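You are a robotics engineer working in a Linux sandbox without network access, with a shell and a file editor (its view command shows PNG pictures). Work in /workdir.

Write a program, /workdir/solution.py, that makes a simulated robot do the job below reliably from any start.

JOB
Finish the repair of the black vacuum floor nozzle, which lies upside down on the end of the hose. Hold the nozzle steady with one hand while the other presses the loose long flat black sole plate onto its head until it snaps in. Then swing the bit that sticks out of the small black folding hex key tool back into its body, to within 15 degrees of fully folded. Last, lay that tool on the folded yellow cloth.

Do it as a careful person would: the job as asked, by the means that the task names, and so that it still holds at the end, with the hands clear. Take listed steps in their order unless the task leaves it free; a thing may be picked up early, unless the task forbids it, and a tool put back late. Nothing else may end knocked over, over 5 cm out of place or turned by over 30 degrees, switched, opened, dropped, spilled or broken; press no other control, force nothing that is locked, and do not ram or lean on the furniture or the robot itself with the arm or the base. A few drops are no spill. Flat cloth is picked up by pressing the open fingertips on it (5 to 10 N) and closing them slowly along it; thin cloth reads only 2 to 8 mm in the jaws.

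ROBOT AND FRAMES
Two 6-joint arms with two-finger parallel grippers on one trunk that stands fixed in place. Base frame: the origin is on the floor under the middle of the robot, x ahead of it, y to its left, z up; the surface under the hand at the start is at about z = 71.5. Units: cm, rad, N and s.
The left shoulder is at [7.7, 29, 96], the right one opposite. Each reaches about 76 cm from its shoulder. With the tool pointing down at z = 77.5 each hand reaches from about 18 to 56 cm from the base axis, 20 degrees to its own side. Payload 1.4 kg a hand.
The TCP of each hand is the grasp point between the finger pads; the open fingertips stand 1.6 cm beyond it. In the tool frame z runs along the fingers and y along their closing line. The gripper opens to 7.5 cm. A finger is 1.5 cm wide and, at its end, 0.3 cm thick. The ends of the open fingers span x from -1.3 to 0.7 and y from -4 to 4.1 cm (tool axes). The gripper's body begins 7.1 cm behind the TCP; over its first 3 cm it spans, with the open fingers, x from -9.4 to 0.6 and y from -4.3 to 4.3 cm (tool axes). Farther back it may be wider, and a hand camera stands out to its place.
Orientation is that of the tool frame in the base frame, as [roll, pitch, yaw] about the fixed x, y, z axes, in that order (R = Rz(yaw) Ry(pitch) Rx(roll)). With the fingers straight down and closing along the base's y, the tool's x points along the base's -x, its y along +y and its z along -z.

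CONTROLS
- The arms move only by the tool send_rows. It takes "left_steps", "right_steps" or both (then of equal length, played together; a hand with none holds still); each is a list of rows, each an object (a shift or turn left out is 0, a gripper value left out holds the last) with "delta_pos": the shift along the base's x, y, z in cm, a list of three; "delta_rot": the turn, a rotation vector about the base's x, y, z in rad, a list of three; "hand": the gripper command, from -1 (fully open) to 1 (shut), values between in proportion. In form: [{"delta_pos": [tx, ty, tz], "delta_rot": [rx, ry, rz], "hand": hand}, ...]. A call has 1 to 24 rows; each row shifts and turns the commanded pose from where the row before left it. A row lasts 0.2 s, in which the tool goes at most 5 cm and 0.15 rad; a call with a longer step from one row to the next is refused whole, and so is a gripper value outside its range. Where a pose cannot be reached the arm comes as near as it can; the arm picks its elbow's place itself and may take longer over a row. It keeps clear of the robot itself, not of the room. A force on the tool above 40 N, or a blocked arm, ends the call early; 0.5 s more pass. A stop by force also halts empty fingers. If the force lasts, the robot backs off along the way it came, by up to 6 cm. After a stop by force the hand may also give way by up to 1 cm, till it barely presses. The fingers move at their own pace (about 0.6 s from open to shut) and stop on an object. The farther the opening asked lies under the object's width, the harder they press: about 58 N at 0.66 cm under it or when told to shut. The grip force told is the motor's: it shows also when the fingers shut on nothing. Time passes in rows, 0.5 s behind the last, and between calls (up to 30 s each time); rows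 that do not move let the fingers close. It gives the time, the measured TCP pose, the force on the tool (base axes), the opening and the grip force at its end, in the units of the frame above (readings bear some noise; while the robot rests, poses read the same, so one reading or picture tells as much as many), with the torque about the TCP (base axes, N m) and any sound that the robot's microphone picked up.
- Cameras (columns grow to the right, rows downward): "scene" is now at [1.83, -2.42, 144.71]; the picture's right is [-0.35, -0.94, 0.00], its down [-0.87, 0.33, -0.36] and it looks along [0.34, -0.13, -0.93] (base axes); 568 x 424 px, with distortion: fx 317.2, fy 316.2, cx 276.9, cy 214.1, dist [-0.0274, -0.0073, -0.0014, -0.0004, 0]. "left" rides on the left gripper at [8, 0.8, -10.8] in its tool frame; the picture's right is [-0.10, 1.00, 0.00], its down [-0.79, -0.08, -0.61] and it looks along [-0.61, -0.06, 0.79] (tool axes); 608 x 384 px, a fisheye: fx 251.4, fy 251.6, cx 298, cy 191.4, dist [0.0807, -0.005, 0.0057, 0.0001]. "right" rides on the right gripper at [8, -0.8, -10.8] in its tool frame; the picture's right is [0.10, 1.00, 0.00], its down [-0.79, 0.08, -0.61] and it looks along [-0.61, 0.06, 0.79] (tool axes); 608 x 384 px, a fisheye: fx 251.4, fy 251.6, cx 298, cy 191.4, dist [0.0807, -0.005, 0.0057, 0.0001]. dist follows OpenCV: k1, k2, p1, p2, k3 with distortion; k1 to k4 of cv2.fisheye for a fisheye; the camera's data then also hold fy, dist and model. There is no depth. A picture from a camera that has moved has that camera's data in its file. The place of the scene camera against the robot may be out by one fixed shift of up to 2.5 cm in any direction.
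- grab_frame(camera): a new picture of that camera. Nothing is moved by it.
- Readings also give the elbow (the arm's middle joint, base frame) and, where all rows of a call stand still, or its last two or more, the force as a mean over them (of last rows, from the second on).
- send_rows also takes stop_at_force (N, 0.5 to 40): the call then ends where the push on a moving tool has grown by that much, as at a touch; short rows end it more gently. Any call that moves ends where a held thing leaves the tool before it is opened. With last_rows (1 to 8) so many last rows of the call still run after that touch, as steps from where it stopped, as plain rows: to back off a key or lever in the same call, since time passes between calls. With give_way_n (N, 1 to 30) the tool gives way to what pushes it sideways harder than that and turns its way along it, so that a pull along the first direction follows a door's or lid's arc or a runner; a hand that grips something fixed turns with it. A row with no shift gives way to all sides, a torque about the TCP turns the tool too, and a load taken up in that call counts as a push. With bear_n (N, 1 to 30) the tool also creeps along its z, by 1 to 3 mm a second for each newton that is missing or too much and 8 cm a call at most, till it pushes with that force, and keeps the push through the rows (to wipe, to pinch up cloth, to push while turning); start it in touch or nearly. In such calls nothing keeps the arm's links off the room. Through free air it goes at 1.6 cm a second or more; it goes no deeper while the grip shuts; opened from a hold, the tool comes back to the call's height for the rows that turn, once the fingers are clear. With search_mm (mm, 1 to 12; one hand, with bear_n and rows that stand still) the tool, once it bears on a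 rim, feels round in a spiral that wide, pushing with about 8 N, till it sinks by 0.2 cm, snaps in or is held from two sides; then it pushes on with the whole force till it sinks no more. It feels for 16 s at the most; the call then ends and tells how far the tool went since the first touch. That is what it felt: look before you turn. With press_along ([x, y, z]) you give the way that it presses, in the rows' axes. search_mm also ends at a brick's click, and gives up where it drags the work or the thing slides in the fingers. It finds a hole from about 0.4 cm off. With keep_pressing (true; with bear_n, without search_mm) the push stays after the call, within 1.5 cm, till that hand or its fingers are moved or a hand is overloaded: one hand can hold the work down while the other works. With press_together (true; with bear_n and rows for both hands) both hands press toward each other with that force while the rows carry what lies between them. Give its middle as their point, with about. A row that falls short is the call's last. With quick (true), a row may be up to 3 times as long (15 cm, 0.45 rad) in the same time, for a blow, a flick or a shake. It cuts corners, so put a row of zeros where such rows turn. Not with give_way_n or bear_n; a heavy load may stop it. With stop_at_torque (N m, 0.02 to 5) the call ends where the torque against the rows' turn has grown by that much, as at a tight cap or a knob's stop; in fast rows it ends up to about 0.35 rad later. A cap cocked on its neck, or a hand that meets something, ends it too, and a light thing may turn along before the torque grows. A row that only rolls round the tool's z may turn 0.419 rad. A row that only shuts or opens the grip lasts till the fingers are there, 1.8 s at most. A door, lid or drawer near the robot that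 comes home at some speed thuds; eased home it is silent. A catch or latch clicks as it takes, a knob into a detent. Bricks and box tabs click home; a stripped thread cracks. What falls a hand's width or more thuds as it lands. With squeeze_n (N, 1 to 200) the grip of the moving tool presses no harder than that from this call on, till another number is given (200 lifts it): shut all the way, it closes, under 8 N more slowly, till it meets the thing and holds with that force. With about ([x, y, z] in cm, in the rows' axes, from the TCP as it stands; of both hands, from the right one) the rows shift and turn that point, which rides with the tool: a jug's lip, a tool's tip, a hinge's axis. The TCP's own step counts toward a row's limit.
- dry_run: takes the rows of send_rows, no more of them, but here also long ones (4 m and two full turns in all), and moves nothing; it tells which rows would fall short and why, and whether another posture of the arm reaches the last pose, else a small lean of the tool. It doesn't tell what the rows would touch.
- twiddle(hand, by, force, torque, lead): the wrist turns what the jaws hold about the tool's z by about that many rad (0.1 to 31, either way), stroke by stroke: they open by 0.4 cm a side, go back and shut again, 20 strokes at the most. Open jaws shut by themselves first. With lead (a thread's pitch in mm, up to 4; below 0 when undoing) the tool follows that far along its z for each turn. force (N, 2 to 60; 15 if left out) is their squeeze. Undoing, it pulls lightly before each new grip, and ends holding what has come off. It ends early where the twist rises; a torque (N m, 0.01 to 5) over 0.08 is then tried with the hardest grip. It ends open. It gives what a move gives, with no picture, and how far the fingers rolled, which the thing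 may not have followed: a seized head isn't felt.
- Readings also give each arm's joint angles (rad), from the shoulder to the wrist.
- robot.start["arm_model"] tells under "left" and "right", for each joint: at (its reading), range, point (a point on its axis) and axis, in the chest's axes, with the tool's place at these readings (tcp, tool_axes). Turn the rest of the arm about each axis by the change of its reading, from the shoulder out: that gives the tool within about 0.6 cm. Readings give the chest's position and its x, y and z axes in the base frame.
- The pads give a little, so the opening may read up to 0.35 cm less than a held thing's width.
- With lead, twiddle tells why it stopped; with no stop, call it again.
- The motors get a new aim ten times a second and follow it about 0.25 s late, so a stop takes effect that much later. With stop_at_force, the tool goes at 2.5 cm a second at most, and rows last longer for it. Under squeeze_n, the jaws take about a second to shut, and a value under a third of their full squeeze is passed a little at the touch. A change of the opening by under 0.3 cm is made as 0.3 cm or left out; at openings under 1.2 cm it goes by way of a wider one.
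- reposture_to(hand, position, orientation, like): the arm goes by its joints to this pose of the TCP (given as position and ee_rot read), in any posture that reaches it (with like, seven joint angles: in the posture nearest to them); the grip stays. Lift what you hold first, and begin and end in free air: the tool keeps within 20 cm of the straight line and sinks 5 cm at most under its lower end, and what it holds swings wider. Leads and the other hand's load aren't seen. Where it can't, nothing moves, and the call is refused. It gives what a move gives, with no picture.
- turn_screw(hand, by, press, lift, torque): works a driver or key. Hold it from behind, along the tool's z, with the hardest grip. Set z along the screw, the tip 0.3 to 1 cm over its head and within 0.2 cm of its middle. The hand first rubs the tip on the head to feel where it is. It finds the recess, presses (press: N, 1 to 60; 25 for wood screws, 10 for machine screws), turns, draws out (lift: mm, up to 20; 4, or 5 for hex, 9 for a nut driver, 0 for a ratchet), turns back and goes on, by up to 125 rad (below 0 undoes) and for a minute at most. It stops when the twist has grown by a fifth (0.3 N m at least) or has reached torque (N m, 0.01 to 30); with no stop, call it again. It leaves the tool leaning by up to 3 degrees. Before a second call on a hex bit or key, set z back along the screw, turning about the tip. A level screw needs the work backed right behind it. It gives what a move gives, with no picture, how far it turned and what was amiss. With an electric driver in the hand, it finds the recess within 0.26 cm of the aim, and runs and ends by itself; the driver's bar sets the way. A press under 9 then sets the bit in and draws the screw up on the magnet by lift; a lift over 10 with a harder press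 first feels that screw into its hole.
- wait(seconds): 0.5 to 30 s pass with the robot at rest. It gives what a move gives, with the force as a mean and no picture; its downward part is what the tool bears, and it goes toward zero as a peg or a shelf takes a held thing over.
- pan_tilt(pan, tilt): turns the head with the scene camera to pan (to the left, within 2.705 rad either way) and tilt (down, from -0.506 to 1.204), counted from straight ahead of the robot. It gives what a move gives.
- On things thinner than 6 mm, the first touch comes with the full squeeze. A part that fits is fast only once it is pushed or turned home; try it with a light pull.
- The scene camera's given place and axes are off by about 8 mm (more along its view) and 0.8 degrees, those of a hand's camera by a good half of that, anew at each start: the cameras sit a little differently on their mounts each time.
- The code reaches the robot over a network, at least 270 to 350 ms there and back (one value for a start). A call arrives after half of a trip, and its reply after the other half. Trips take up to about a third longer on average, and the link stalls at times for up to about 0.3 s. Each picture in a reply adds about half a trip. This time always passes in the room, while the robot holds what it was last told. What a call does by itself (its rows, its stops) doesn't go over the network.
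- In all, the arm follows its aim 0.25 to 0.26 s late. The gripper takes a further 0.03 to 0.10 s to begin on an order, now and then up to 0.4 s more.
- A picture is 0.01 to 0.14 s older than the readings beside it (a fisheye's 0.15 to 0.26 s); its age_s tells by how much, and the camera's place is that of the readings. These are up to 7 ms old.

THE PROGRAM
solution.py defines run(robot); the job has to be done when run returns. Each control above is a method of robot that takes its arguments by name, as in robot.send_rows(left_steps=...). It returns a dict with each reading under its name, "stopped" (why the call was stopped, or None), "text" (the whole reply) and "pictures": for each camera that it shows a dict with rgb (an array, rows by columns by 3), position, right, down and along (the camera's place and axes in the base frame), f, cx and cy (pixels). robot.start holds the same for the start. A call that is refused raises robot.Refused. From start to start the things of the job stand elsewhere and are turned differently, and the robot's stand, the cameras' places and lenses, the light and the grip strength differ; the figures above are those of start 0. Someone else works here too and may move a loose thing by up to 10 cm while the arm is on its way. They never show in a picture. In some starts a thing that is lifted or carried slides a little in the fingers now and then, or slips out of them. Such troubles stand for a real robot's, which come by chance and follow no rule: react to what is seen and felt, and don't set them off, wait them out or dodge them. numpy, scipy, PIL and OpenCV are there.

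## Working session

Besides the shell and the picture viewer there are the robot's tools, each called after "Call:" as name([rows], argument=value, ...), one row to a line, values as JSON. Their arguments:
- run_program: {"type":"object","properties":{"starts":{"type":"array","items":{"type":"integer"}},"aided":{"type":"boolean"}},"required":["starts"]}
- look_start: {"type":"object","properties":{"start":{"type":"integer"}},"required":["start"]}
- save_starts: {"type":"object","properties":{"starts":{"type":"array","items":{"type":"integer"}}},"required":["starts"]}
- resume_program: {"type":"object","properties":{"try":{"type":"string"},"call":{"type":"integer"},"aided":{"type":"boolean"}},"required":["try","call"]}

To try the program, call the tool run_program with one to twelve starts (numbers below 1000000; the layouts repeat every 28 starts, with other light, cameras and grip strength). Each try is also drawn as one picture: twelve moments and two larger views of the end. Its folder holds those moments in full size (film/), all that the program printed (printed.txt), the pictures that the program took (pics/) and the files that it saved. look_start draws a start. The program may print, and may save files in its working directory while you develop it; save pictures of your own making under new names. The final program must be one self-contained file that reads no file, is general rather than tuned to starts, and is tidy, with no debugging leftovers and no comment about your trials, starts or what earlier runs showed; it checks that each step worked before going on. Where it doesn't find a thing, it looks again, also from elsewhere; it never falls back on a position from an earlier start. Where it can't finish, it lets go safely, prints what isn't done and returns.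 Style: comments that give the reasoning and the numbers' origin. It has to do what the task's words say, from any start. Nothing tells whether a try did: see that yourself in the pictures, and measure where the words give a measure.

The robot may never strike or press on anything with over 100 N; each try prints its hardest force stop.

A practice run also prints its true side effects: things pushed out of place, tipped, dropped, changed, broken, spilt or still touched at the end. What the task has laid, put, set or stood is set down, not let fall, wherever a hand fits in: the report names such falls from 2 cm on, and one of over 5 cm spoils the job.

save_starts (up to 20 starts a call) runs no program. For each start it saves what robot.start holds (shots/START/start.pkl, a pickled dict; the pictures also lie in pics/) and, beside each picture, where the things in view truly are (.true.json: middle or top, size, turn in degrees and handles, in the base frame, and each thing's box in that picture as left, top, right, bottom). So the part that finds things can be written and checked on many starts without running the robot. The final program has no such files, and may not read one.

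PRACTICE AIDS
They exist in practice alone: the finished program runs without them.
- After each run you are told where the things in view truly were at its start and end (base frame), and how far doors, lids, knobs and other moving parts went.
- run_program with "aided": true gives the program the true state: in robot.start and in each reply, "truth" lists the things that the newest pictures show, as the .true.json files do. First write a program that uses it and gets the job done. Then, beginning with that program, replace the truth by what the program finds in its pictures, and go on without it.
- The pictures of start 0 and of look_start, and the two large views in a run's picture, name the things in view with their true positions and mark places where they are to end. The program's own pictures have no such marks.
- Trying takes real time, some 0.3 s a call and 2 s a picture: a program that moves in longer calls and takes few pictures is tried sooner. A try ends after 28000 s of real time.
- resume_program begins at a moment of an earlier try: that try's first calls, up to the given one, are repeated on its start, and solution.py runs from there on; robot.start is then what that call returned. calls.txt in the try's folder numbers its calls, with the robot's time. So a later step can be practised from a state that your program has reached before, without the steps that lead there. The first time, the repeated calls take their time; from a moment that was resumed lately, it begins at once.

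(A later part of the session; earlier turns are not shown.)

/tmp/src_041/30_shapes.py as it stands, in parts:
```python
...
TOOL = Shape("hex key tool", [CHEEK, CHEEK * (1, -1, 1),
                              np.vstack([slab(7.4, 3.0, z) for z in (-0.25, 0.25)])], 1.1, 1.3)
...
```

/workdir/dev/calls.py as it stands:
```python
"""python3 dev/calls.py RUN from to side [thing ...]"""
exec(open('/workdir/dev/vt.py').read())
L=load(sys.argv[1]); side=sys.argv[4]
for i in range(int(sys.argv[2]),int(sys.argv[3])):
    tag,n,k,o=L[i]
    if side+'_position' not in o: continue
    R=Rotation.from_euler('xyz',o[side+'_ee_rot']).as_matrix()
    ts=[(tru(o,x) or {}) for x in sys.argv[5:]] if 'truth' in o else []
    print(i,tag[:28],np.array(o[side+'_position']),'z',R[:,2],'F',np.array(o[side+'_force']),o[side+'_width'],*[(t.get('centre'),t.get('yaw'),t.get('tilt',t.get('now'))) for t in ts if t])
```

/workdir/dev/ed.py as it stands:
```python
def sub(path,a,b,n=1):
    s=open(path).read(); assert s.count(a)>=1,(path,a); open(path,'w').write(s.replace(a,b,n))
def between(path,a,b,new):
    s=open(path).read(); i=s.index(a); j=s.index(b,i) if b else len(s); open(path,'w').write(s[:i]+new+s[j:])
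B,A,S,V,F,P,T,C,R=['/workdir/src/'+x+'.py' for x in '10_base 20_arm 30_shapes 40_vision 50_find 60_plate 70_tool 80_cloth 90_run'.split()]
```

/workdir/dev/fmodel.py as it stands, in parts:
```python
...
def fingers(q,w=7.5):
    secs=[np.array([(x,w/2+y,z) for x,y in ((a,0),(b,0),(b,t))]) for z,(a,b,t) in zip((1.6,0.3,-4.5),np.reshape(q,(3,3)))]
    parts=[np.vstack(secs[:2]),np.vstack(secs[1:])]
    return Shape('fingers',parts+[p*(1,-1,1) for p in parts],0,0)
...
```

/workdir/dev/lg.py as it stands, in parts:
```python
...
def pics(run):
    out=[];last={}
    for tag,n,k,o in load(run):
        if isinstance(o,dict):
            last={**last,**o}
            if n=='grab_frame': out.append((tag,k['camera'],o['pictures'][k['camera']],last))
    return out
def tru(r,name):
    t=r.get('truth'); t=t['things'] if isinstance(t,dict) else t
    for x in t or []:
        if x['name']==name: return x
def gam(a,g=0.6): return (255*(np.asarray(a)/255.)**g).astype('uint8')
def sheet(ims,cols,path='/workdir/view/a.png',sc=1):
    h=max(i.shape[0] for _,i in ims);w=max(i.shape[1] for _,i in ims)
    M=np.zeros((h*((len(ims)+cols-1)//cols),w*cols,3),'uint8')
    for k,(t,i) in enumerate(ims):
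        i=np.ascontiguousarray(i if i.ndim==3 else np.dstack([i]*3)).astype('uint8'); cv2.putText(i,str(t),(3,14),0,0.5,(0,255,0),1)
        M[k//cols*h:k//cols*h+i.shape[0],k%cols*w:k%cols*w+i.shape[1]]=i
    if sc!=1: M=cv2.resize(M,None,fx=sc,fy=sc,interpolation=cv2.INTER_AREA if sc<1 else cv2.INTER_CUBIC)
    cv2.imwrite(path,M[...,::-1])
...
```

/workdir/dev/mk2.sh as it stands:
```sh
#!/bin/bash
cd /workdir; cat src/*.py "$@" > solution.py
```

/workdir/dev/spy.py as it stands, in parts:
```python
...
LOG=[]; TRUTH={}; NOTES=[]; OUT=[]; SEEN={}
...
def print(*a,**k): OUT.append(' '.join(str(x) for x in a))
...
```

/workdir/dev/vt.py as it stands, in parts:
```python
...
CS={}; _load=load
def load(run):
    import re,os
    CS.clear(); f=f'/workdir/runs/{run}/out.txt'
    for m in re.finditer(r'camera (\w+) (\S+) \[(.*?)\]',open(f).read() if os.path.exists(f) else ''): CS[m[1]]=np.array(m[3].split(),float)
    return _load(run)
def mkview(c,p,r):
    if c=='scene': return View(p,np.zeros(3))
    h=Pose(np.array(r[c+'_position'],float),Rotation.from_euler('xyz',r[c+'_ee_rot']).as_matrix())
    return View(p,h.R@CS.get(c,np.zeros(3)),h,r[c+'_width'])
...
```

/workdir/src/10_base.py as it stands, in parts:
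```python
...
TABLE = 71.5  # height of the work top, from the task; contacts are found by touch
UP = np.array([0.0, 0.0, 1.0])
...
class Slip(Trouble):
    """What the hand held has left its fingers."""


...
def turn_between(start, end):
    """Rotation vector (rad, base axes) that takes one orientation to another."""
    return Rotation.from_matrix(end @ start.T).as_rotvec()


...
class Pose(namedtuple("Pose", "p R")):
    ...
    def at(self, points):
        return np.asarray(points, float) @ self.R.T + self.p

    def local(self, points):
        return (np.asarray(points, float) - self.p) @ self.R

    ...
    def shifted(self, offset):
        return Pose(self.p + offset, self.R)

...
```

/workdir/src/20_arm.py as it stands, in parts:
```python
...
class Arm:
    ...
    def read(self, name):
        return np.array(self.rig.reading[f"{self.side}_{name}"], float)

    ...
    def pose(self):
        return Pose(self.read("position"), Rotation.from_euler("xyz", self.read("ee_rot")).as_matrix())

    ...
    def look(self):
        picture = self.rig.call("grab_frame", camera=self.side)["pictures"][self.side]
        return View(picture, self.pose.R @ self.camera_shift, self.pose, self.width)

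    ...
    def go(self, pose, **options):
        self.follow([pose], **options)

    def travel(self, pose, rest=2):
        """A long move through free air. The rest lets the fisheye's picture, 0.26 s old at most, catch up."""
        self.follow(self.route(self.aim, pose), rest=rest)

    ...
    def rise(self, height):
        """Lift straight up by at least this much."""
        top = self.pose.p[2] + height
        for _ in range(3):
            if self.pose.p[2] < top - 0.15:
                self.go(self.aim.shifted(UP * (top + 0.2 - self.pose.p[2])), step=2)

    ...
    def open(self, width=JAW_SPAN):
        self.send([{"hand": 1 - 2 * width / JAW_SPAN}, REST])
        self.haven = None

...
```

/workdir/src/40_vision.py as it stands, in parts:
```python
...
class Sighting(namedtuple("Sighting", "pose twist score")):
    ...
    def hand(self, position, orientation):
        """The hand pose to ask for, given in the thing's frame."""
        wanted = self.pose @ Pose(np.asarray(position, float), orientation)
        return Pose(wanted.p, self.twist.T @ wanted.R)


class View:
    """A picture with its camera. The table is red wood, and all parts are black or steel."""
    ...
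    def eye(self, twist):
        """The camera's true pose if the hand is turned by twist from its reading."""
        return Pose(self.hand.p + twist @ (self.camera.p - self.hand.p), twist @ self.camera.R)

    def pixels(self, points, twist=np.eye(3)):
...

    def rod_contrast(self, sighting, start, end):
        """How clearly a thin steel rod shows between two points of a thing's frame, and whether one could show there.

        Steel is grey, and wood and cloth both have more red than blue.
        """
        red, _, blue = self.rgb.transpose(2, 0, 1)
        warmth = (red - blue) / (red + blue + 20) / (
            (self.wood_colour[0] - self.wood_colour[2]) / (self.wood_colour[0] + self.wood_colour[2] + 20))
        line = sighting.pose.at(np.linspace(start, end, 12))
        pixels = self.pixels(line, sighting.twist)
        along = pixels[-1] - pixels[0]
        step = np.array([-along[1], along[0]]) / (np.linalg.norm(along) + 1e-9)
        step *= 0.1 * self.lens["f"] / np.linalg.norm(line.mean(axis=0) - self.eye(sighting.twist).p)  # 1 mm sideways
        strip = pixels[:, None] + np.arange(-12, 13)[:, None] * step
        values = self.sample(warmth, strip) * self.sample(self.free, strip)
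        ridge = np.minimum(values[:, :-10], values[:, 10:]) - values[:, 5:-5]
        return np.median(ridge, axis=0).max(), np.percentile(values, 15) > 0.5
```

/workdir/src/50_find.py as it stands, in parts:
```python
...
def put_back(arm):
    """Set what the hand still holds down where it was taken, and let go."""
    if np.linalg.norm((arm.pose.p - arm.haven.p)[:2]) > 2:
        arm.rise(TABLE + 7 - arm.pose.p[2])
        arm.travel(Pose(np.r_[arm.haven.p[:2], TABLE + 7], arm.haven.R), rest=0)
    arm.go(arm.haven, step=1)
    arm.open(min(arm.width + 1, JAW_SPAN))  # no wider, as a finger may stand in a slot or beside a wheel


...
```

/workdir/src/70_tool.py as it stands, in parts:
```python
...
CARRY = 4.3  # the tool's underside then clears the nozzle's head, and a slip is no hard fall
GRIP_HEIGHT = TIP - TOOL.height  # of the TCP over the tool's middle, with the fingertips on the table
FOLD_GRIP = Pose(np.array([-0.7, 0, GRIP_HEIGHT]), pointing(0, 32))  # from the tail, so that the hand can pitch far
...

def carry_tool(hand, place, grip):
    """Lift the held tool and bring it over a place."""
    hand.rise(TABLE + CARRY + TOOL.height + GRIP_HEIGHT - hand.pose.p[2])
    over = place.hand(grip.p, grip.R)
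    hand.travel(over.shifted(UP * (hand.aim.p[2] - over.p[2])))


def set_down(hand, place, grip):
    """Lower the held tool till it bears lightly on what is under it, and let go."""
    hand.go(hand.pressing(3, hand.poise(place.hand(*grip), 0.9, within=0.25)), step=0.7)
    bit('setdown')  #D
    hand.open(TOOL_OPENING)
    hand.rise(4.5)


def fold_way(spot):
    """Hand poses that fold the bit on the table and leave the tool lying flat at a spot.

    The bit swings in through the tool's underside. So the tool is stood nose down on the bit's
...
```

```bash
cd /workdir && python3 dev/calls.py 053_start9 92 103 right "folding hex key tool"; echo; python3 dev/calls.py 052_start9 57 66 right "folding hex key tool";  python3 dev/calls.py 052_start9 115 124 right "folding hex key tool"; cat runs/053*/printed.txt; cat dev/slips.py
```

```text
92 grasp_tool<fold_bit [ 46.7  -12.47  73.11] z [-0.25  0.42 -0.87] F [-3.3 -2.1  6.8] 5.97 ([46.9, -11.6, 72.6], 26.0, 1)
93 shut<grasp_tool [ 47.07 -12.39  73.09] z [-0.24  0.42 -0.87] F [3.5 0.4 5.5] 4.06 ([46.9, -11.6, 72.6], 26.0, 1)
94 rise<carry_tool [ 45.67 -13.14  74.98] z [-0.29  0.39 -0.88] F [-4.8 -1.2 -1.5] 4.03 ([45.5, -12.4, 72.6], 26.0, 1)
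95 rise<carry_tool [ 45.55 -13.22  77.12] z [-0.29  0.39 -0.88] F [-0.4 -0.5 -3.5] 4.03 ([45.4, -12.5, 74.7], 26.0, 1)
96 rise<carry_tool [ 45.69 -13.19  77.55] z [-0.29  0.39 -0.88] F [-0.4  0.1 -3.2] 4.03 ([45.5, -12.4, 75.1], 26.0, 1)
97 travel<carry_tool [ 41.71 -11.13  79.11] z [ 0.   -0.28 -0.96] F [-4.3 -3.3 -1.2] 4.03 ([41.3, -11.7, 76.5], -95.0, 32)
98 travel<carry_tool [45.73 -8.65 78.78] z [ 0.21 -0.52 -0.83] F [-3.8 -3.9 -1.4] 3.99 ([45.8, -9.5, 75.9], -152.0, 4)
99 rise<lead_over_tip [45.35 -8.94 79.45] z [ 0.19 -0.53 -0.83] F [ 1.3  0.3 -3.8] 3.99 ([45.3, -9.8, 76.5], -152.0, 5)
100 rise<lead_over_tip [45.52 -8.8  80.85] z [ 0.19 -0.53 -0.83] F [ 1.3 -0.2 -3. ] 3.99 ([45.5, -9.6, 77.9], -153.0, 5)
101 travel<lead_over_tip [43.83 -8.42 82.77] z [-0.11 -0.22 -0.97] F [1.8 1.8 0.5] 0.0 ([41.7, -8.0, 72.7], -143.0, 3)
102 retake_aim<park [43.66 -8.47 82.92] z [-0.12 -0.23 -0.97] F [-2.  -0.8 -1.5] 0.0 ([41.9, -7.9, 72.6], -142.0, 1)

57 grasp_tool<fold_bit [46.15 -8.88 73.54] z [ 0.25 -0.6  -0.76] F [-5.2 -4.2  6.4] 5.94 ([47.2, -10.8, 72.6], 25.0, 179)
58 shut<grasp_tool [46.72 -8.57 73.44] z [ 0.27 -0.59 -0.76] F [0.7 0.1 6.1] 4.06 ([47.5, -10.7, 72.6], 24.0, 179)
59 rise<carry_tool [45.25 -9.15 74.58] z [ 0.22 -0.6  -0.77] F [ 3.   2.6 -3.5] 4.06 ([45.9, -11.2, 73.5], 24.0, 176)
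60 rise<carry_tool [45.15 -9.28 77.5 ] z [ 0.21 -0.6  -0.77] F [ 0.1  1.1 -3.5] 4.06 ([45.8, -11.3, 76.5], 24.0, 176)
61 travel<carry_tool [46.55 -8.71 78.51] z [ 0.24 -0.58 -0.77] F [-4.3 -3.9 -1.4] 4.06 ([47.1, -10.5, 77.5], 24.0, 178)
62 rise<lead_over_tip [46.42 -8.95 83.63] z [ 0.23 -0.6  -0.77] F [ 0.5  0.8 -2.4] 4.06 ([46.9, -10.7, 82.6], 24.0, 177)
63 rise<lead_over_tip [46.42 -8.96 84.66] z [ 0.22 -0.6  -0.77] F [ 1.5  1.7 -3.7] 4.06 ([46.9, -10.7, 83.6], 24.0, 177)
64 travel<lead_over_tip [43.   -6.48 85.13] z [-0.34  0.13 -0.93] F [0.8 1.4 0.5] 0.0 ([45.6, -8.6, 72.7], 122.0, 4)
65 retake_aim<park [42.86 -6.53 85.28] z [-0.34  0.13 -0.93] F [-2.1 -0.5 -1.3] 0.0 ([45.5, -8.5, 72.6], 122.0, 1)
115 settle<poise [ 47.73 -10.44  75.35] z [ 0.17 -0.47 -0.87] F [1.8 0.9 0.6] 5.94 ([47.3, -11.2, 72.6], -157.0, 1)
116 settle<poise [ 47.27 -10.6   74.6 ] z [ 0.16 -0.47 -0.87] F [1.2 1.  0.4] 5.94 ([47.3, -11.2, 72.6], -157.0, 1)
117 settle<poise [ 47.22 -10.67  74.3 ] z [ 0.15 -0.48 -0.86] F [-4.2 -4.1  1.3] 5.94 ([47.3, -11.2, 72.6], -157.0, 1)
118 grasp_tool<fold_bit [ 47.21 -10.63  73.51] z [ 0.15 -0.48 -0.87] F [1.8 0.8 5.7] 5.94 ([47.3, -11.2, 72.6], -157.0, 1)
119 shut<grasp_tool [ 47.57 -10.45  73.42] z [ 0.16 -0.47 -0.87] F [-1.5 -1.8  5.3] 4.06 ([47.7, -11.1, 72.6], -157.0, 1)
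120 rise<carry_tool [ 46.12 -11.07  74.67] z [ 0.11 -0.49 -0.86] F [ 2.9  1.7 -3.8] 4.06 ([46.2, -11.7, 73.7], -157.0, 4)
121 rise<carry_tool [ 46.03 -11.14  77.58] z [ 0.1  -0.49 -0.86] F [ 0.1 -0.2 -3.2] 4.06 ([46.0, -11.7, 76.6], -157.0, 4)
122 travel<carry_tool [ 46.32 -11.22  77.87] z [ 0.13 -0.48 -0.87] F [-0.2 -0.2 -1.9] 0.0 ([46.0, -10.5, 72.6], -155.0, 1)
123 rise<park [ 46.09 -11.38  82.  ] z [ 0.12 -0.49 -0.87] F [ 0.  -0.4 -1.4] 0.0 ([46.0, -10.5, 72.6], -155.0, 1)
folding stopped in row 5 (right hand): the held thing left the tool; the commanded pose is now the measured one
Done
exec(open('/workdir/dev/vt.py').read())
for d in sorted(glob.glob('/workdir/runs/0[3-9]*')):
    run=d.split('/')[-1]
    try: L=load(run)
    except Exception: continue
    for i,(tag,c,k,o) in enumerate(L):
        if 'left the tool' in str(o.get('stopped')):
            side='left' if 'left_steps' in k else 'right'; name='nozzle sole plate' if side=='left' else 'folding hex key tool'
            j=max(n for n in range(i) if L[n][0].startswith('shut') and side+'_steps' in L[n][2])
            after=[t for t in (tru(x[3],name) for x in L[i:i+40] if 'truth' in x[3]) if t]
            print(run,i,tag,'t+%.1f'%(o['t']-L[j][3]['t']),'moved',np.round(np.array(o[side+'_position'])-L[j][3][side+'_position'],1),o.get('heard'),[(t['centre'],t['tilt']) for t in after[:1]])
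```

```bash
cd /workdir && cat > dev/r0.py <<'E'

def dev_run(robot):
    robot.wait(seconds=1)
E
dev/mk2.sh dev/spy.py dev/r0.py; wc -l runs/053*/calls.txt; sed -n '240,250p;270,276p' runs/053*/calls.txt; grep -l "let fall\|dropped" runs/*/printed.txt | head
```

```text
329 runs/053_start9/calls.txt
240 359.1 s send_rows
241 361.2 s send_rows
242 366.2 s send_rows
243 367.7 s send_rows
244 369.4 s send_rows
245 370.6 s send_rows
246 371.9 s send_rows
247 372.2 s dry_run
248 376.3 s send_rows
249 376.6 s grab_frame
250 377.4 s dry_run
270 407.5 s send_rows
271 408.9 s send_rows
272 410.2 s send_rows
273 411.9 s send_rows
274 412.9 s reposture_to
275 417.2 s send_rows
276 418.5 s pan_tilt
```

Call:
resume_program(try="053_start9", call=246, aided=true)

```text
start 9: the program ran to its end; ended at 374 s after 1 calls; force stops 0; side effects: none; picture: runs/054_start9/film.png
truly, at the start (base frame, cm): vacuum floor nozzle middle [45.2, 2.1, 73.5], turned 105.0 degrees; nozzle head middle [53.7, 6.5, 72.8], turned to 0.0 degrees (shut -14.0, open 14.0); folding hex key tool middle [62.5, -10.3, 72.6], turned -11.0 degrees; folded cleaning cloth middle [39.6, -24.0, 72.5], turned -135.0 degrees; vacuum hose handle middle [30.8, -9.4, 73.4], turned 105.0 degrees; near nozzle wheel middle [46.4, 6.9, 74.4], turned to 0.0 degrees (shut 0.0, open 360.0); plastic chip middle [15.2, -22.7, 71.6], turned -165.0 degrees; far nozzle wheel middle [51.4, -0.5, 74.4], turned to 0.0 degrees (shut 0.0, open 360.0); steel parts dish middle [44.2, -40.7, 72.3], turned -131.0 degrees; nozzle sole plate middle [63.0, 14.9, 72.0], turned -135.0 degrees
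truly, at the end (base frame, cm): vacuum floor nozzle middle [45.2, 2.2, 73.5], turned 105.0 degrees; nozzle head middle [53.7, 6.6, 72.8], turned to 0.2 degrees (shut -14.0, open 14.0); fold-out cross-head bit middle [44.9, -7.2, 72.6], turned to 180.0 degrees (shut 0.0, open 180.0); folding hex key tool middle [47.1, -12.0, 72.6], turned 27.0 degrees; folded cleaning cloth middle [39.6, -24.0, 72.5], turned -135.0 degrees; five millimetre hex key middle [47.7, -14.0, 72.7], turned to 2.6 degrees (shut 0.0, open 180.0); four millimetre hex key middle [47.2, -14.3, 72.7], turned to 2.6 degrees (shut 0.0, open 180.0); six millimetre hex key middle [48.5, -13.6, 72.7], turned to 2.1 degrees (shut 0.0, open 180.0); two millimetre hex key middle [45.3, -10.5, 72.6], turned to 0.0 degrees (shut 0.0, open 180.0); three millimetre hex key middle [47.0, -9.7, 72.6], turned to 1.5 degrees (shut 0.0, open 180.0); far nozzle wheel middle [51.4, -0.3, 74.4], turned to -0.0 degrees (shut 0.0, open 360.0); grit crumb middle [55.8, -28.4, 71.8], turned 16.0 degrees; vacuum hose handle middle [30.8, -9.4, 73.4], turned 105.0 degrees; near nozzle wheel middle [46.4, 7.0, 74.4], turned to -0.0 degrees (shut 0.0, open 360.0); grit crumb middle [57.5, -30.7, 71.8], turned 5.0 degrees; nozzle sole plate middle [53.7, 6.6, 74.5], turned -134.0 degrees
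truly, parts that move: nozzle head turns from -14 (shut) to 14 (open) degrees: 0 at the start, 0 to 0.2 on the way, 0.2 at the end; near nozzle wheel turns from 0 (shut) to 360 (open) degrees: 0 at the start, 0 to 0 on the way, -0 at the end; far nozzle wheel turns from 0 (shut) to 360 (open) degrees: 0 at the start, 0 to 0 on the way, -0 at the end; fold-out cross-head bit turns from 0 (shut) to 180 (open) degrees: 178 at the start, 177.8 to 180 on the way, 180 at the end; five millimetre hex key turns from 0 (shut) to 180 (open) degrees: 2.6 at the start, 2.6 to 2.6 on the way, 2.6 at the end; six millimetre hex key turns from 0 (shut) to 180 (open) degrees: 2.2 at the start, 2.1 to 2.2 on the way, 2.1 at the end; four millimetre hex key turns from 0 (shut) to 180 (open) degrees: 2.7 at the start, 2.6 to 2.7 on the way, 2.6 at the end; two millimetre hex key turns from 0 (shut) to 180 (open) degrees: -0 at the start, -0 to -0 on the way, 0 at the end
```

```bash
cd /workdir && cat dev/vt.py; cat > dev/slides.py <<'E'
exec(open('/workdir/dev/vt.py').read())
n=0
for d in sorted(glob.glob('/workdir/runs/0[2-9]*')):
    run=d.split('/')[-1]
    try: L=load(run)
    except Exception: continue
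    for i,(tag,c,k,o) in enumerate(L):
        if tag.startswith(('shut<grasp_tool','shut<grip_plate')) and 'truth' in o:
            side='left' if 'left_steps' in k else 'right'; name='nozzle sole plate' if side=='left' else 'folding hex key tool'
            def rel(o):
                t=tru(o,name) if 'truth' in o else None
                if not t: return None
                R=Rotation.from_euler('xyz',o[side+'_ee_rot']).as_matrix()
                return (np.array(t['centre'])-o[side+'_position'])@R, t['tilt']
            r0=rel(o)
            if r0 is None: continue
            n+=1
            for j in range(i+1,min(i+30,len(L))):
                if L[j][0].startswith('open') or L[j][3].get(side+'_width',0)<1: break
                if L[j][1]!='send_rows' or 'lead_over' in L[j][0] or 'fold' in L[j][0].split('<')[0]: continue
                r=rel(L[j][3])
                if r and np.linalg.norm(r[0]-r0[0])>(0.8 if side=='right' else 1.3):
                    print(run,side,i,j,L[j][0],np.round(r[0]-r0[0],1),r[1],L[j][3][side+'_width']); break
print(n)
E
python3 dev/slides.py
```

```text
import sys; sys.path.insert(0,'/workdir/dev'); sys.path.insert(0,'/workdir')
from lg import *
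import glob
exec(''.join(open(f).read() for f in sorted(glob.glob('/workdir/src/*.py'))))
CS={}; _load=load
def load(run):
    import re,os
    CS.clear(); f=f'/workdir/runs/{run}/out.txt'
    for m in re.finditer(r'camera (\w+) (\S+) \[(.*?)\]',open(f).read() if os.path.exists(f) else ''): CS[m[1]]=np.array(m[3].split(),float)
    return _load(run)
def mkview(c,p,r):
    if c=='scene': return View(p,np.zeros(3))
    h=Pose(np.array(r[c+'_position'],float),Rotation.from_euler('xyz',r[c+'_ee_rot']).as_matrix())
    return View(p,h.R@CS.get(c,np.zeros(3)),h,r[c+'_width'])
def truths(run):
    T={}
    for t,c,p,r in pics(run):
        th=r['truth']; th=th['things'] if isinstance(th,dict) else th
        for x in th: T.setdefault(x['name'],x)
    h=T['nozzle head']; H=lying(*h['centre'][:2],74.1,heading_of(h['axis'])); t=T['folding hex key tool']
    return H,H@lying(-1.8,12.4,-2.6,0),lying(*t['centre'],t['yaw']+90)
def canvas(v,g=0.7,sc=1):
    im=gam(v.lens['rgb'],g); im[v.free==0]=(im[v.free==0]*0.6+(0,0,70)).astype('uint8')
    return cv2.resize(im,None,fx=sc,fy=sc,interpolation=cv2.INTER_CUBIC)
def draw(im,v,sc=1):
    px,tg,hits,seen=v.last[:4]
    for a,h,s in zip(px,hits,seen):
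        if s: cv2.circle(im,tuple(np.round((a+0.5)*sc-0.5).astype(int).tolist()),1 if sc>1 else 0,(0,255,0) if h else (255,0,255),-1)
    return im
def deg(R): return np.degrees(Rotation.from_matrix(R).as_rotvec())
032_start0 right 116 120 travel<fold_on_table [-0.7  0.3  1.8] 85 4.05
032_start2 right 180 184 travel<fold_on_table [-0.   0.4 -1.6] 83 4.06
032_start5 right 147 148 rise<carry_tool [ 0.6 -0.   1. ] 0 4.05
032_start9 right 136 140 travel<fold_on_table [-0.4  0.4  0.9] 84 4.06
032_start9 right 242 246 travel<fold_on_table [-0.6  0.6  0.8] 96 4.06
032_start9 right 324 328 travel<fold_on_table [-0.4  0.2  1.1] 97 4.06
032_start9 right 405 408 travel<carry_tool [ 0.5 -0.5  0.8] 173 4.06
033_start16 right 158 165 settle<fold_on_table [ 0.4 -0.1  0.8] 88 4.06
033_start27 right 109 112 travel<carry_tool [-1.6  0.3  0.6] 4 4.06
033_start3 right 140 144 travel<fold_on_table [ 0.8  0.9 -1. ] 85 4.09
033_start6 right 163 166 travel<carry_tool [-0.4 -0.2  0.7] 2 4.08
033_start9 right 161 165 travel<fold_on_table [-0.2  0.4  1. ] 81 4.06
035_start12 right 191 195 travel<carry_tool [-0.4 -0.4  0.5] 4 4.06
035_start4 right 147 151 travel<fold_on_table [-0.5 -0.5  1.4] 86 4.05
035_start7 right 138 142 travel<carry_tool [-1.4  0.5  0.2] 5 4.06
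035_start8 right 114 117 travel<carry_tool [-1.3 -0.5  0.8] 15 4.05
036_start1010 right 268 272 travel<fold_on_table [ 0.1  0.5 -1.6] 83 4.06
036_start1015 right 121 124 travel<carry_tool [-1.3  0.5  0.2] 6 4.05
036_start1019 right 114 118 travel<carry_tool [0.1 0.2 0.9] 3 4.07
036_start17 right 118 121 travel<carry_tool [ 0.8  0.6 -0.2] 6 4.06
036_start17 right 153 156 travel<carry_tool [ 1.  -0.1 -0.4] 31 4.06
040_start13 right 115 118 travel<carry_tool [ 0.7  1.1 -0.2] 6 4.06
040_start13 right 144 148 travel<fold_on_table [ 0.9  0.5 -0.9] 86 4.06
040_start24 right 122 125 travel<carry_tool [-1.  -0.8  0.5] 22 4.07
040_start26 right 114 117 travel<carry_tool [-0.8  0.4  0.1] 3 4.06
041_start15 right 151 156 travel<fold_on_table [-0.4 -0.2  0.8] 78 4.07
041_start20 right 170 173 travel<carry_tool [ 0.4 -0.   0.8] 2 4.07
041_start25 right 150 153 travel<carry_tool [0.4 0.3 0.7] 9 4.04
041_start3003 right 117 120 travel<carry_tool [-1.3  0.5  0.3] 6 4.06
041_start3004 right 119 122 travel<carry_tool [-1.2 -0.5  0.9] 17 4.06
047_start25 left 165 175 rise<place_plate [ 0.8 -0.3  1.4] 6 5.44
051_start9 right 25 26 rise<carry_tool [0.8 0.1 1.5] 179 4.03
053_start9 right 93 94 rise<carry_tool [ 0.9 -0.2  1.6] 1 4.03
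162
```

```bash
cd /workdir && cat > dev/r0.py <<'E'

def dev_run(robot):
    robot.wait(seconds=0.5)
    robot.grab_frame(camera='right')
E
dev/mk2.sh dev/spy.py dev/r0.py; cat dev/lg.py dev/show.py
```

```text
import pickle,sys,numpy as np,cv2,glob
np.set_printoptions(precision=2, suppress=True, linewidth=200)
def load(run): return pickle.load(open(f'/workdir/runs/{run}/log.pkl','rb'))
def pics(run):
    out=[];last={}
    for tag,n,k,o in load(run):
        if isinstance(o,dict):
            last={**last,**o}
            if n=='grab_frame': out.append((tag,k['camera'],o['pictures'][k['camera']],last))
    return out
def tru(r,name):
    t=r.get('truth'); t=t['things'] if isinstance(t,dict) else t
    for x in t or []:
        if x['name']==name: return x
def gam(a,g=0.6): return (255*(np.asarray(a)/255.)**g).astype('uint8')
def sheet(ims,cols,path='/workdir/view/a.png',sc=1):
    h=max(i.shape[0] for _,i in ims);w=max(i.shape[1] for _,i in ims)
    M=np.zeros((h*((len(ims)+cols-1)//cols),w*cols,3),'uint8')
    for k,(t,i) in enumerate(ims):
        i=np.ascontiguousarray(i if i.ndim==3 else np.dstack([i]*3)).astype('uint8'); cv2.putText(i,str(t),(3,14),0,0.5,(0,255,0),1)
        M[k//cols*h:k//cols*h+i.shape[0],k%cols*w:k%cols*w+i.shape[1]]=i
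    if sc!=1: M=cv2.resize(M,None,fx=sc,fy=sc,interpolation=cv2.INTER_AREA if sc<1 else cv2.INTER_CUBIC)
    cv2.imwrite(path,M[...,::-1])
if __name__=='__main__':
    P=pics(sys.argv[1]); sel=sys.argv[3:] 
    sheet([(f'{i} {t}',gam(p['rgb'])) for i,(t,c,p,r) in enumerate(P) if not sel or t in sel or str(i) in sel],int(sys.argv[2]))
"""python3 dev/show.py RUN cols [tags]: pictures of notes with the noted pose drawn"""
exec(open('/workdir/dev/vt.py').read())
def notes(run): return pickle.load(open(f'/workdir/runs/{run}/notes.pkl','rb'))
def view_at(L,n):
    last={}
    for i,(tag,c,k,o) in enumerate(L[:n]):
        last={**last,**o}
        if c=='grab_frame': cur=(i,k['camera'],o['pictures'][k['camera']],last)
    return cur[0],mkview(*cur[1:])
SH={'H':NOZZLE,'P':PLATE,'T':TOOL,'nozzle':NOZZLE,'sole plate':PLATE,'hex key tool':TOOL,'cloth':CLOTH}
def overlay(im,v,shape,pose,tw,sc=1,col=(0,255,0)):
    pts=v.outline([pose.at(q) for q in shape.parts],tw,0.4)[0]
    for a in v.pixels(pts,tw): cv2.circle(im,tuple(np.round((a+0.5)*sc-0.5).astype(int).tolist()),1 if sc>1 else 0,col,-1)
if __name__=='__main__':
    run=sys.argv[1]; L=load(run); ims={}
    for n,tag,k,pose,tw,sc in notes(run):
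        if sys.argv[3:] and tag not in sys.argv[3:]: continue
        i,v=view_at(L,n)
        if i not in ims: ims[i]=(f'{i} {tag}',gam(v.lens['rgb'],0.65))
        overlay(ims[i][1],v,SH[k],Pose(*pose),tw)
    sheet(list(ims.values()),int(sys.argv[2]))
```

Call:
resume_program(try="053_start9", call=265, aided=true)

```text
start 9: the program ran to its end; ended at 395 s after 2 calls; force stops 0; side effects: multitool is still touched; picture: runs/055_start9/film.png
truly, at the start (base frame, cm): vacuum floor nozzle middle [45.2, 2.1, 73.5], turned 105.0 degrees; nozzle head middle [53.7, 6.5, 72.8], turned to 0.0 degrees (shut -14.0, open 14.0); folding hex key tool middle [62.5, -10.3, 72.6], turned -11.0 degrees; folded cleaning cloth middle [39.6, -24.0, 72.5], turned -135.0 degrees; vacuum hose handle middle [30.8, -9.4, 73.4], turned 105.0 degrees; near nozzle wheel middle [46.4, 6.9, 74.4], turned to 0.0 degrees (shut 0.0, open 360.0); plastic chip middle [15.2, -22.7, 71.6], turned -165.0 degrees; far nozzle wheel middle [51.4, -0.5, 74.4], turned to 0.0 degrees (shut 0.0, open 360.0); steel parts dish middle [44.2, -40.7, 72.3], turned -131.0 degrees; nozzle sole plate middle [63.0, 14.9, 72.0], turned -135.0 degrees
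truly, at the end (base frame, cm): vacuum floor nozzle middle [45.2, 2.2, 73.5], turned 105.0 degrees; nozzle head middle [53.7, 6.6, 72.8], turned to 0.2 degrees (shut -14.0, open 14.0); fold-out cross-head bit middle [44.9, -7.2, 72.6], turned to 180.0 degrees (shut 0.0, open 180.0); folding hex key tool middle [47.1, -12.0, 72.6], turned 27.0 degrees; folded cleaning cloth middle [39.6, -24.0, 72.5], turned -135.0 degrees; five millimetre hex key middle [47.8, -14.0, 72.7], turned to 2.6 degrees (shut 0.0, open 180.0); six millimetre hex key middle [48.6, -13.6, 72.7], turned to 2.1 degrees (shut 0.0, open 180.0); four millimetre hex key middle [47.2, -14.3, 72.7], turned to 2.6 degrees (shut 0.0, open 180.0); two millimetre hex key middle [45.3, -10.5, 72.6], turned to 0.0 degrees (shut 0.0, open 180.0); three millimetre hex key middle [47.0, -9.7, 72.6], turned to 1.5 degrees (shut 0.0, open 180.0); far nozzle wheel middle [51.4, -0.3, 74.4], turned to -0.0 degrees (shut 0.0, open 360.0); grit crumb middle [57.8, -26.9, 71.7], turned 153.0 degrees; grit crumb middle [55.8, -28.4, 71.8], turned 16.0 degrees; vacuum hose handle middle [30.8, -9.4, 73.4], turned 105.0 degrees; near nozzle wheel middle [46.4, 7.0, 74.4], turned to -0.0 degrees (shut 0.0, open 360.0); nozzle sole plate middle [53.7, 6.6, 74.5], turned -134.0 degrees
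truly, parts that move: nozzle head turns from -14 (shut) to 14 (open) degrees: 0 at the start, 0 to 0.2 on the way, 0.2 at the end; near nozzle wheel turns from 0 (shut) to 360 (open) degrees: 0 at the start, 0 to 0 on the way, -0 at the end; far nozzle wheel turns from 0 (shut) to 360 (open) degrees: 0 at the start, 0 to 0 on the way, -0 at the end; fold-out cross-head bit turns from 0 (shut) to 180 (open) degrees: 180 at the start, 180 to 180 on the way, 180 at the end; five millimetre hex key turns from 0 (shut) to 180 (open) degrees: 2.6 at the start, 2.6 to 2.6 on the way, 2.6 at the end; four millimetre hex key turns from 0 (shut) to 180 (open) degrees: 2.6 at the start, 2.6 to 2.6 on the way, 2.6 at the end; six millimetre hex key turns from 0 (shut) to 180 (open) degrees: 2.1 at the start, 2.1 to 2.1 on the way, 2.1 at the end; two millimetre hex key turns from 0 (shut) to 180 (open) degrees: 0 at the start, 0 to 0 on the way, 0 at the end
```

Call:
resume_program(try="053_start9", call=268, aided=true)

```text
start 9: the program ran to its end; ended at 400 s after 2 calls; force stops 0; side effects: multitool is still touched; picture: runs/056_start9/film.png
truly, at the start (base frame, cm): vacuum floor nozzle middle [45.2, 2.1, 73.5], turned 105.0 degrees; nozzle head middle [53.7, 6.5, 72.8], turned to 0.0 degrees (shut -14.0, open 14.0); folding hex key tool middle [62.5, -10.3, 72.6], turned -11.0 degrees; folded cleaning cloth middle [39.6, -24.0, 72.5], turned -135.0 degrees; vacuum hose handle middle [30.8, -9.4, 73.4], turned 105.0 degrees; near nozzle wheel middle [46.4, 6.9, 74.4], turned to 0.0 degrees (shut 0.0, open 360.0); plastic chip middle [15.2, -22.7, 71.6], turned -165.0 degrees; far nozzle wheel middle [51.4, -0.5, 74.4], turned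 to 0.0 degrees (shut 0.0, open 360.0); steel parts dish middle [44.2, -40.7, 72.3], turned -131.0 degrees; nozzle sole plate middle [63.0, 14.9, 72.0], turned -135.0 degrees
truly, at the end (base frame, cm): vacuum floor nozzle middle [45.2, 2.2, 73.5], turned 105.0 degrees; nozzle head middle [53.7, 6.6, 72.8], turned to 0.2 degrees (shut -14.0, open 14.0); fold-out cross-head bit middle [43.4, -7.7, 76.9], turned to 180.0 degrees (shut 0.0, open 180.0); folding hex key tool middle [45.6, -12.5, 76.9], turned 27.0 degrees; folded cleaning cloth middle [39.6, -24.0, 72.5], turned -135.0 degrees; five millimetre hex key middle [46.3, -14.5, 77.0], turned to 2.6 degrees (shut 0.0, open 180.0); six millimetre hex key middle [47.1, -14.1, 77.0], turned to 2.1 degrees (shut 0.0, open 180.0); four millimetre hex key middle [45.7, -14.8, 77.1], turned to 2.6 degrees (shut 0.0, open 180.0); two millimetre hex key middle [43.9, -11.0, 77.0], turned to 0.0 degrees (shut 0.0, open 180.0); three millimetre hex key middle [45.5, -10.2, 76.9], turned to 1.5 degrees (shut 0.0, open 180.0); far nozzle wheel middle [51.4, -0.3, 74.4], turned to -0.0 degrees (shut 0.0, open 360.0); vacuum hose handle middle [30.8, -9.4, 73.4], turned 105.0 degrees; grit crumb middle [55.8, -28.4, 71.8], turned 16.0 degrees; grit crumb middle [57.8, -26.9, 71.7], turned 153.0 degrees; near nozzle wheel middle [46.4, 7.0, 74.4], turned to -0.0 degrees (shut 0.0, open 360.0); nozzle sole plate middle [53.7, 6.6, 74.5], turned -134.0 degrees
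truly, parts that move: nozzle head turns from -14 (shut) to 14 (open) degrees: 0 at the start, 0 to 0.2 on the way, 0.2 at the end; near nozzle wheel turns from 0 (shut) to 360 (open) degrees: 0 at the start, 0 to 0 on the way, -0 at the end; far nozzle wheel turns from 0 (shut) to 360 (open) degrees: 0 at the start, 0 to 0 on the way, -0 at the end; fold-out cross-head bit turns from 0 (shut) to 180 (open) degrees: 180 at the start, 180 to 180 on the way, 180 at the end; five millimetre hex key turns from 0 (shut) to 180 (open) degrees: 2.6 at the start, 2.6 to 2.6 on the way, 2.6 at the end; six millimetre hex key turns from 0 (shut) to 180 (open) degrees: 2.1 at the start, 2.1 to 2.1 on the way, 2.1 at the end; four millimetre hex key turns from 0 (shut) to 180 (open) degrees: 2.6 at the start, 2.6 to 2.6 on the way, 2.6 at the end; two millimetre hex key turns from 0 (shut) to 180 (open) degrees: 0 at the start, 0 to 0 on the way, 0 at the end
```

Call:
resume_program(try="053_start9", call=270, aided=true)

```text
start 9: the program ran to its end; ended at 409 s after 2 calls; force stops 0; side effects: multitool is still touched; picture: runs/057_start9/film.png
truly, at the start (base frame, cm): vacuum floor nozzle middle [45.2, 2.1, 73.5], turned 105.0 degrees; nozzle head middle [53.7, 6.5, 72.8], turned to 0.0 degrees (shut -14.0, open 14.0); folding hex key tool middle [62.5, -10.3, 72.6], turned -11.0 degrees; folded cleaning cloth middle [39.6, -24.0, 72.5], turned -135.0 degrees; vacuum hose handle middle [30.8, -9.4, 73.4], turned 105.0 degrees; near nozzle wheel middle [46.4, 6.9, 74.4], turned to 0.0 degrees (shut 0.0, open 360.0); plastic chip middle [15.2, -22.7, 71.6], turned -165.0 degrees; far nozzle wheel middle [51.4, -0.5, 74.4], turned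 to 0.0 degrees (shut 0.0, open 360.0); steel parts dish middle [44.2, -40.7, 72.3], turned -131.0 degrees; nozzle sole plate middle [63.0, 14.9, 72.0], turned -135.0 degrees
truly, at the end (base frame, cm): vacuum floor nozzle middle [45.2, 2.2, 73.5], turned 105.0 degrees; nozzle head middle [53.7, 6.6, 72.8], turned to 0.2 degrees (shut -14.0, open 14.0); fold-out cross-head bit middle [48.0, -13.9, 78.1], turned to 179.9 degrees (shut 0.0, open 180.0); folding hex key tool middle [45.8, -9.1, 77.9], turned -153.0 degrees; folded cleaning cloth middle [39.6, -24.0, 72.5], turned -135.0 degrees; five millimetre hex key middle [45.1, -7.1, 77.9], turned to 2.6 degrees (shut 0.0, open 180.0); six millimetre hex key middle [44.3, -7.5, 78.0], turned to 2.1 degrees (shut 0.0, open 180.0); four millimetre hex key middle [45.7, -6.8, 77.9], turned to 2.7 degrees (shut 0.0, open 180.0); two millimetre hex key middle [47.6, -10.6, 78.0], turned to 0.1 degrees (shut 0.0, open 180.0); three millimetre hex key middle [45.9, -11.4, 78.1], turned to 1.5 degrees (shut 0.0, open 180.0); far nozzle wheel middle [51.4, -0.3, 74.4], turned to -0.0 degrees (shut 0.0, open 360.0); near nozzle wheel middle [46.4, 7.0, 74.4], turned to -0.0 degrees (shut 0.0, open 360.0); vacuum hose handle middle [30.8, -9.4, 73.4], turned 105.0 degrees; nozzle sole plate middle [53.7, 6.6, 74.5], turned -134.0 degrees; grit crumb middle [57.8, -26.9, 71.7], turned 153.0 degrees; grit crumb middle [55.8, -28.4, 71.8], turned 16.0 degrees
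truly, parts that move: nozzle head turns from -14 (shut) to 14 (open) degrees: 0 at the start, 0 to 0.2 on the way, 0.2 at the end; near nozzle wheel turns from 0 (shut) to 360 (open) degrees: 0 at the start, 0 to 0 on the way, -0 at the end; far nozzle wheel turns from 0 (shut) to 360 (open) degrees: 0 at the start, 0 to 0 on the way, -0 at the end; fold-out cross-head bit turns from 0 (shut) to 180 (open) degrees: 180 at the start, 179.9 to 180 on the way, 179.9 at the end; five millimetre hex key turns from 0 (shut) to 180 (open) degrees: 2.6 at the start, 2.6 to 2.6 on the way, 2.6 at the end; six millimetre hex key turns from 0 (shut) to 180 (open) degrees: 2.1 at the start, 2.1 to 2.1 on the way, 2.1 at the end; four millimetre hex key turns from 0 (shut) to 180 (open) degrees: 2.6 at the start, 2.6 to 2.7 on the way, 2.7 at the end; two millimetre hex key turns from 0 (shut) to 180 (open) degrees: 0 at the start, 0 to 0.1 on the way, 0.1 at the end
```

```bash
cd /workdir && python3 - <<'E'
exec(open('dev/vt.py').read())
ims=[]
for r in ('055','056','057'):
    t,c,p,o=pics(r+'_start9')[-1]
    ims.append((r,gam(p['rgb'])))
sheet(ims,2)
E
```

```text
(no output)
```

View /workdir/view/a.png

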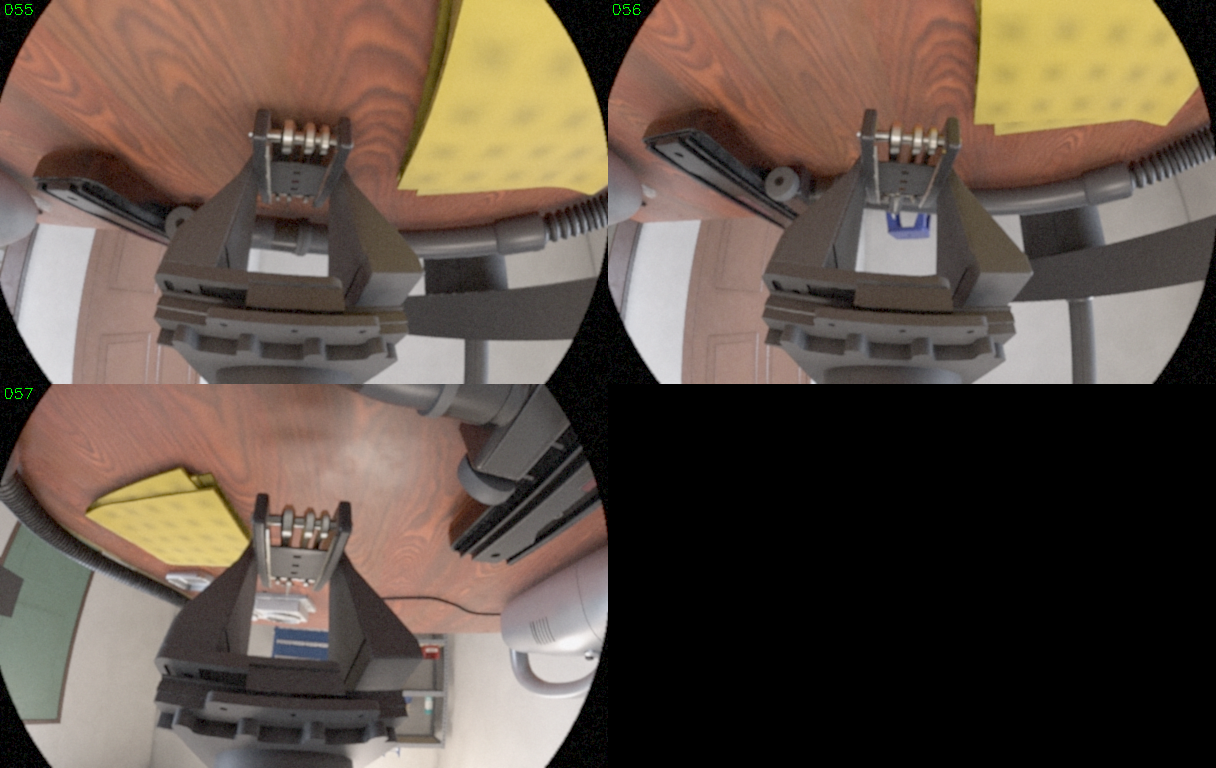

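```bash
cd /workdir && python3 - <<'E'
exec(open('dev/ed.py').read())
sub(V,'''    def rod_contrast(self''','''    def has_slid(self, earlier, end):
        """Whether the held tool's end, a point in the hand's frame, shows over 0.6 cm from where an earlier view had it."""
        point = self.hand.at(end)
        scale = self.lens["f"] / np.linalg.norm(point - self.camera.p)  # px a cm
        column, row = np.round(self.pixels(point)).astype(int)
        wide, high, reach = (int(size * scale) for size in (2.2, 1.1, 2.8))
        top, left = max(row - high - reach, 0), column - wide - reach
        scores = cv2.matchTemplate(self.ground[top:row + high + reach, left:column + wide + reach],
                                   earlier.ground[row - high:row + high, column - wide:column + wide], cv2.TM_CCOEFF_NORMED)
        rows, columns = np.indices(scores.shape)
        stayed = np.hypot(rows + top - (row - high), columns - reach) < 0.6 * scale
        print('   hold', round(scores[stayed].max(), 2), round(scores[~stayed].max(), 2), row, column, round(scale))  #D
        return scores[~stayed].max() > scores[stayed].max() + 0.05

    def rod_contrast(self''',1)
between(T,'def carry_tool','def set_down','''def carry_tool(hand, place, grip):
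    """Lift the held tool and bring it over a place. Once it slides it may drop next, so then it must be taken anew."""
    gripped = hand.look()
    near_end = grip.local((-3.2 * np.sign(grip.R[0, 2]), 0, 0))

    def check_hold():
        if hand.look().has_slid(gripped, near_end):
            raise Slip("the hex key tool has slid in the fingers")

    hand.rise(TABLE + CARRY + TOOL.height + GRIP_HEIGHT - hand.pose.p[2])
    check_hold()
    down = place.hand(*grip)
    hand.travel(down.shifted(UP * (hand.aim.p[2] - down.p[2])))
    hand.haven = down
    check_hold()


''')
sub(F,'''    """Set what the hand still holds down where it was taken, and let go."""
    if np.linalg.norm((arm.pose.p - arm.haven.p)[:2]) > 2:''','''    """Set what the hand still holds down at its haven, and let go."""
    if np.linalg.norm((arm.pose.p - arm.haven.p)[:2]) > 2 or np.linalg.norm(turn_between(arm.pose.R, arm.haven.R)) > 0.5:''',1)
sub(B,'"""What the hand held has left its fingers."""','"""What the hand held has slid in its fingers, or left them."""',1)
E
sed -n '/^def carry_tool/,/^def fold_way/p' src/70_tool.py
python3 - <<'E'
exec(open('/workdir/dev/vt.py').read())
V=[mkview(*pics(r+'_start9')[-1][1:]) for r in ('055','056','057')]
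e=FOLD_GRIP.local((-3.2,0,0))
for v in V: print(v.has_slid(V[0],e))
sheet([('g',255*np.clip(v.ground,0,1)) for v in V],2)
E
```

```text
def carry_tool(hand, place, grip):
    """Lift the held tool and bring it over a place. Once it slides it may drop next, so then it must be taken anew."""
    gripped = hand.look()
    near_end = grip.local((-3.2 * np.sign(grip.R[0, 2]), 0, 0))

    def check_hold():
        if hand.look().has_slid(gripped, near_end):
            raise Slip("the hex key tool has slid in the fingers")

    hand.rise(TABLE + CARRY + TOOL.height + GRIP_HEIGHT - hand.pose.p[2])
    check_hold()
    down = place.hand(*grip)
    hand.travel(down.shifted(UP * (hand.aim.p[2] - down.p[2])))
    hand.haven = down
    check_hold()


def set_down(hand, place, grip):
    """Lower the held tool till it bears lightly on what is under it, and let go."""
    hand.go(hand.pressing(3, hand.poise(place.hand(*grip), 0.9, within=0.25)), step=0.7)
    bit('setdown')  #D
    hand.open(TOOL_OPENING)
    hand.rise(4.5)


def fold_way(spot):
   hold 1.0 0.66 160 301 22
False
   hold 0.65 0.59 159 301 22
False
   hold 0.49 0.49 161 305 22
False
```

```bash
cd /workdir && python3 - <<'E'
exec(open('/workdir/dev/vt.py').read())
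P=[pics(r+'_start9')[-1][1:] for r in ('055','056','057')]
CS['right']=np.array([-0.87,0.14,-0.03])
V=[mkview(*p) for p in P]
e=FOLD_GRIP.local((-3.2,0,0)); print(e)
for v in V: print(v.has_slid(V[0],e))
ims=[]
for v in V:
    c,r=np.round(v.pixels(v.hand.at(e))).astype(int)
    for im in (gam(v.lens['rgb']),np.dstack([255*np.clip(v.ground,0,1)]*3).astype('uint8')):
        im=im.copy(); cv2.rectangle(im,(c-48,r-24),(c+48,r+24),(0,255,0)); ims.append(('',im[50:250,200:400]))
sheet(ims,2,sc=2)
E
```

```text
[ 2.39  0.   -0.9 ]
   hold 1.0 0.67 142 300 23
False
   hold 0.76 0.65 142 300 23
False
   hold 0.63 0.63 143 304 23
False
```

View /workdir/view/a.png

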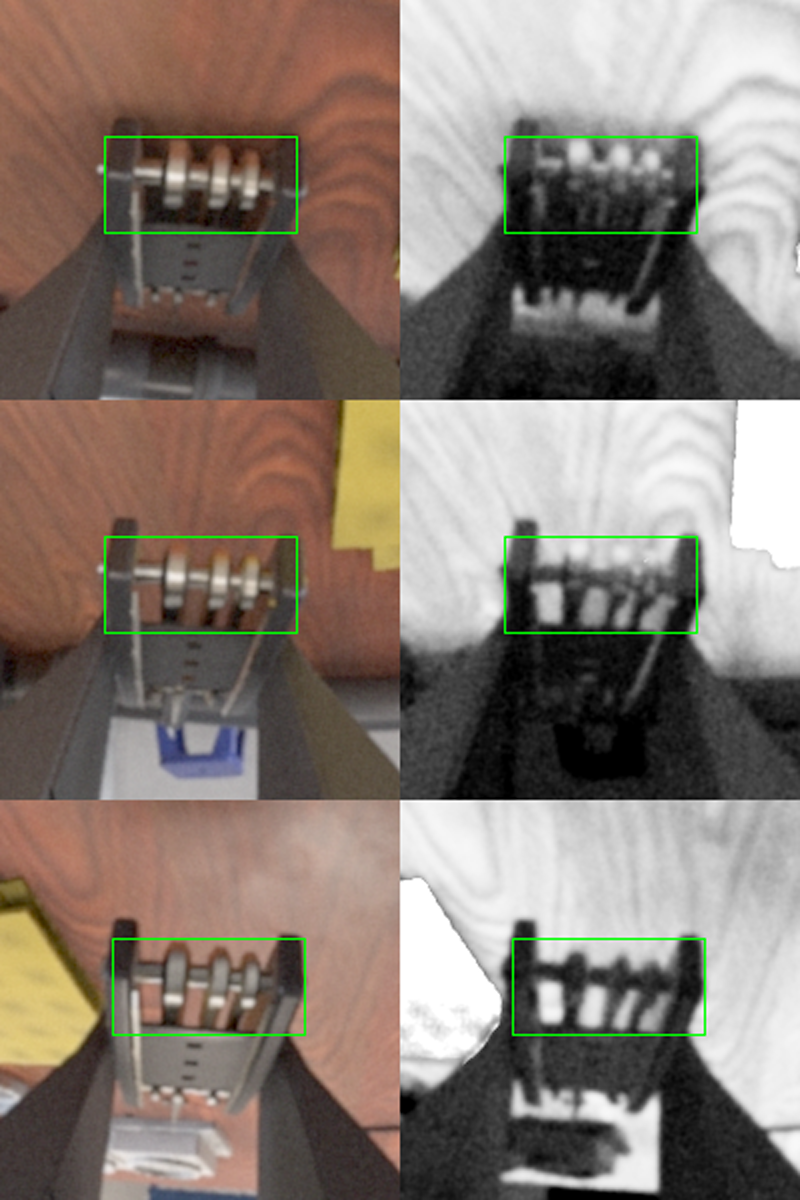

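```bash
cd /workdir && cat > dev/nolid.py <<'E'

_has_slid=View.has_slid
def _hs(s,e,p):
    try: _has_slid(s,e,p)
    except Exception as x: print('slid err',x)
    NOTES.append((len(LOG),'hold','hex key tool',(p,np.eye(3)),np.eye(3),0)); return False
View.has_slid=_hs
E
dev/mk2.sh dev/spy.py dev/nolid.py
```

```text
(no output)
```

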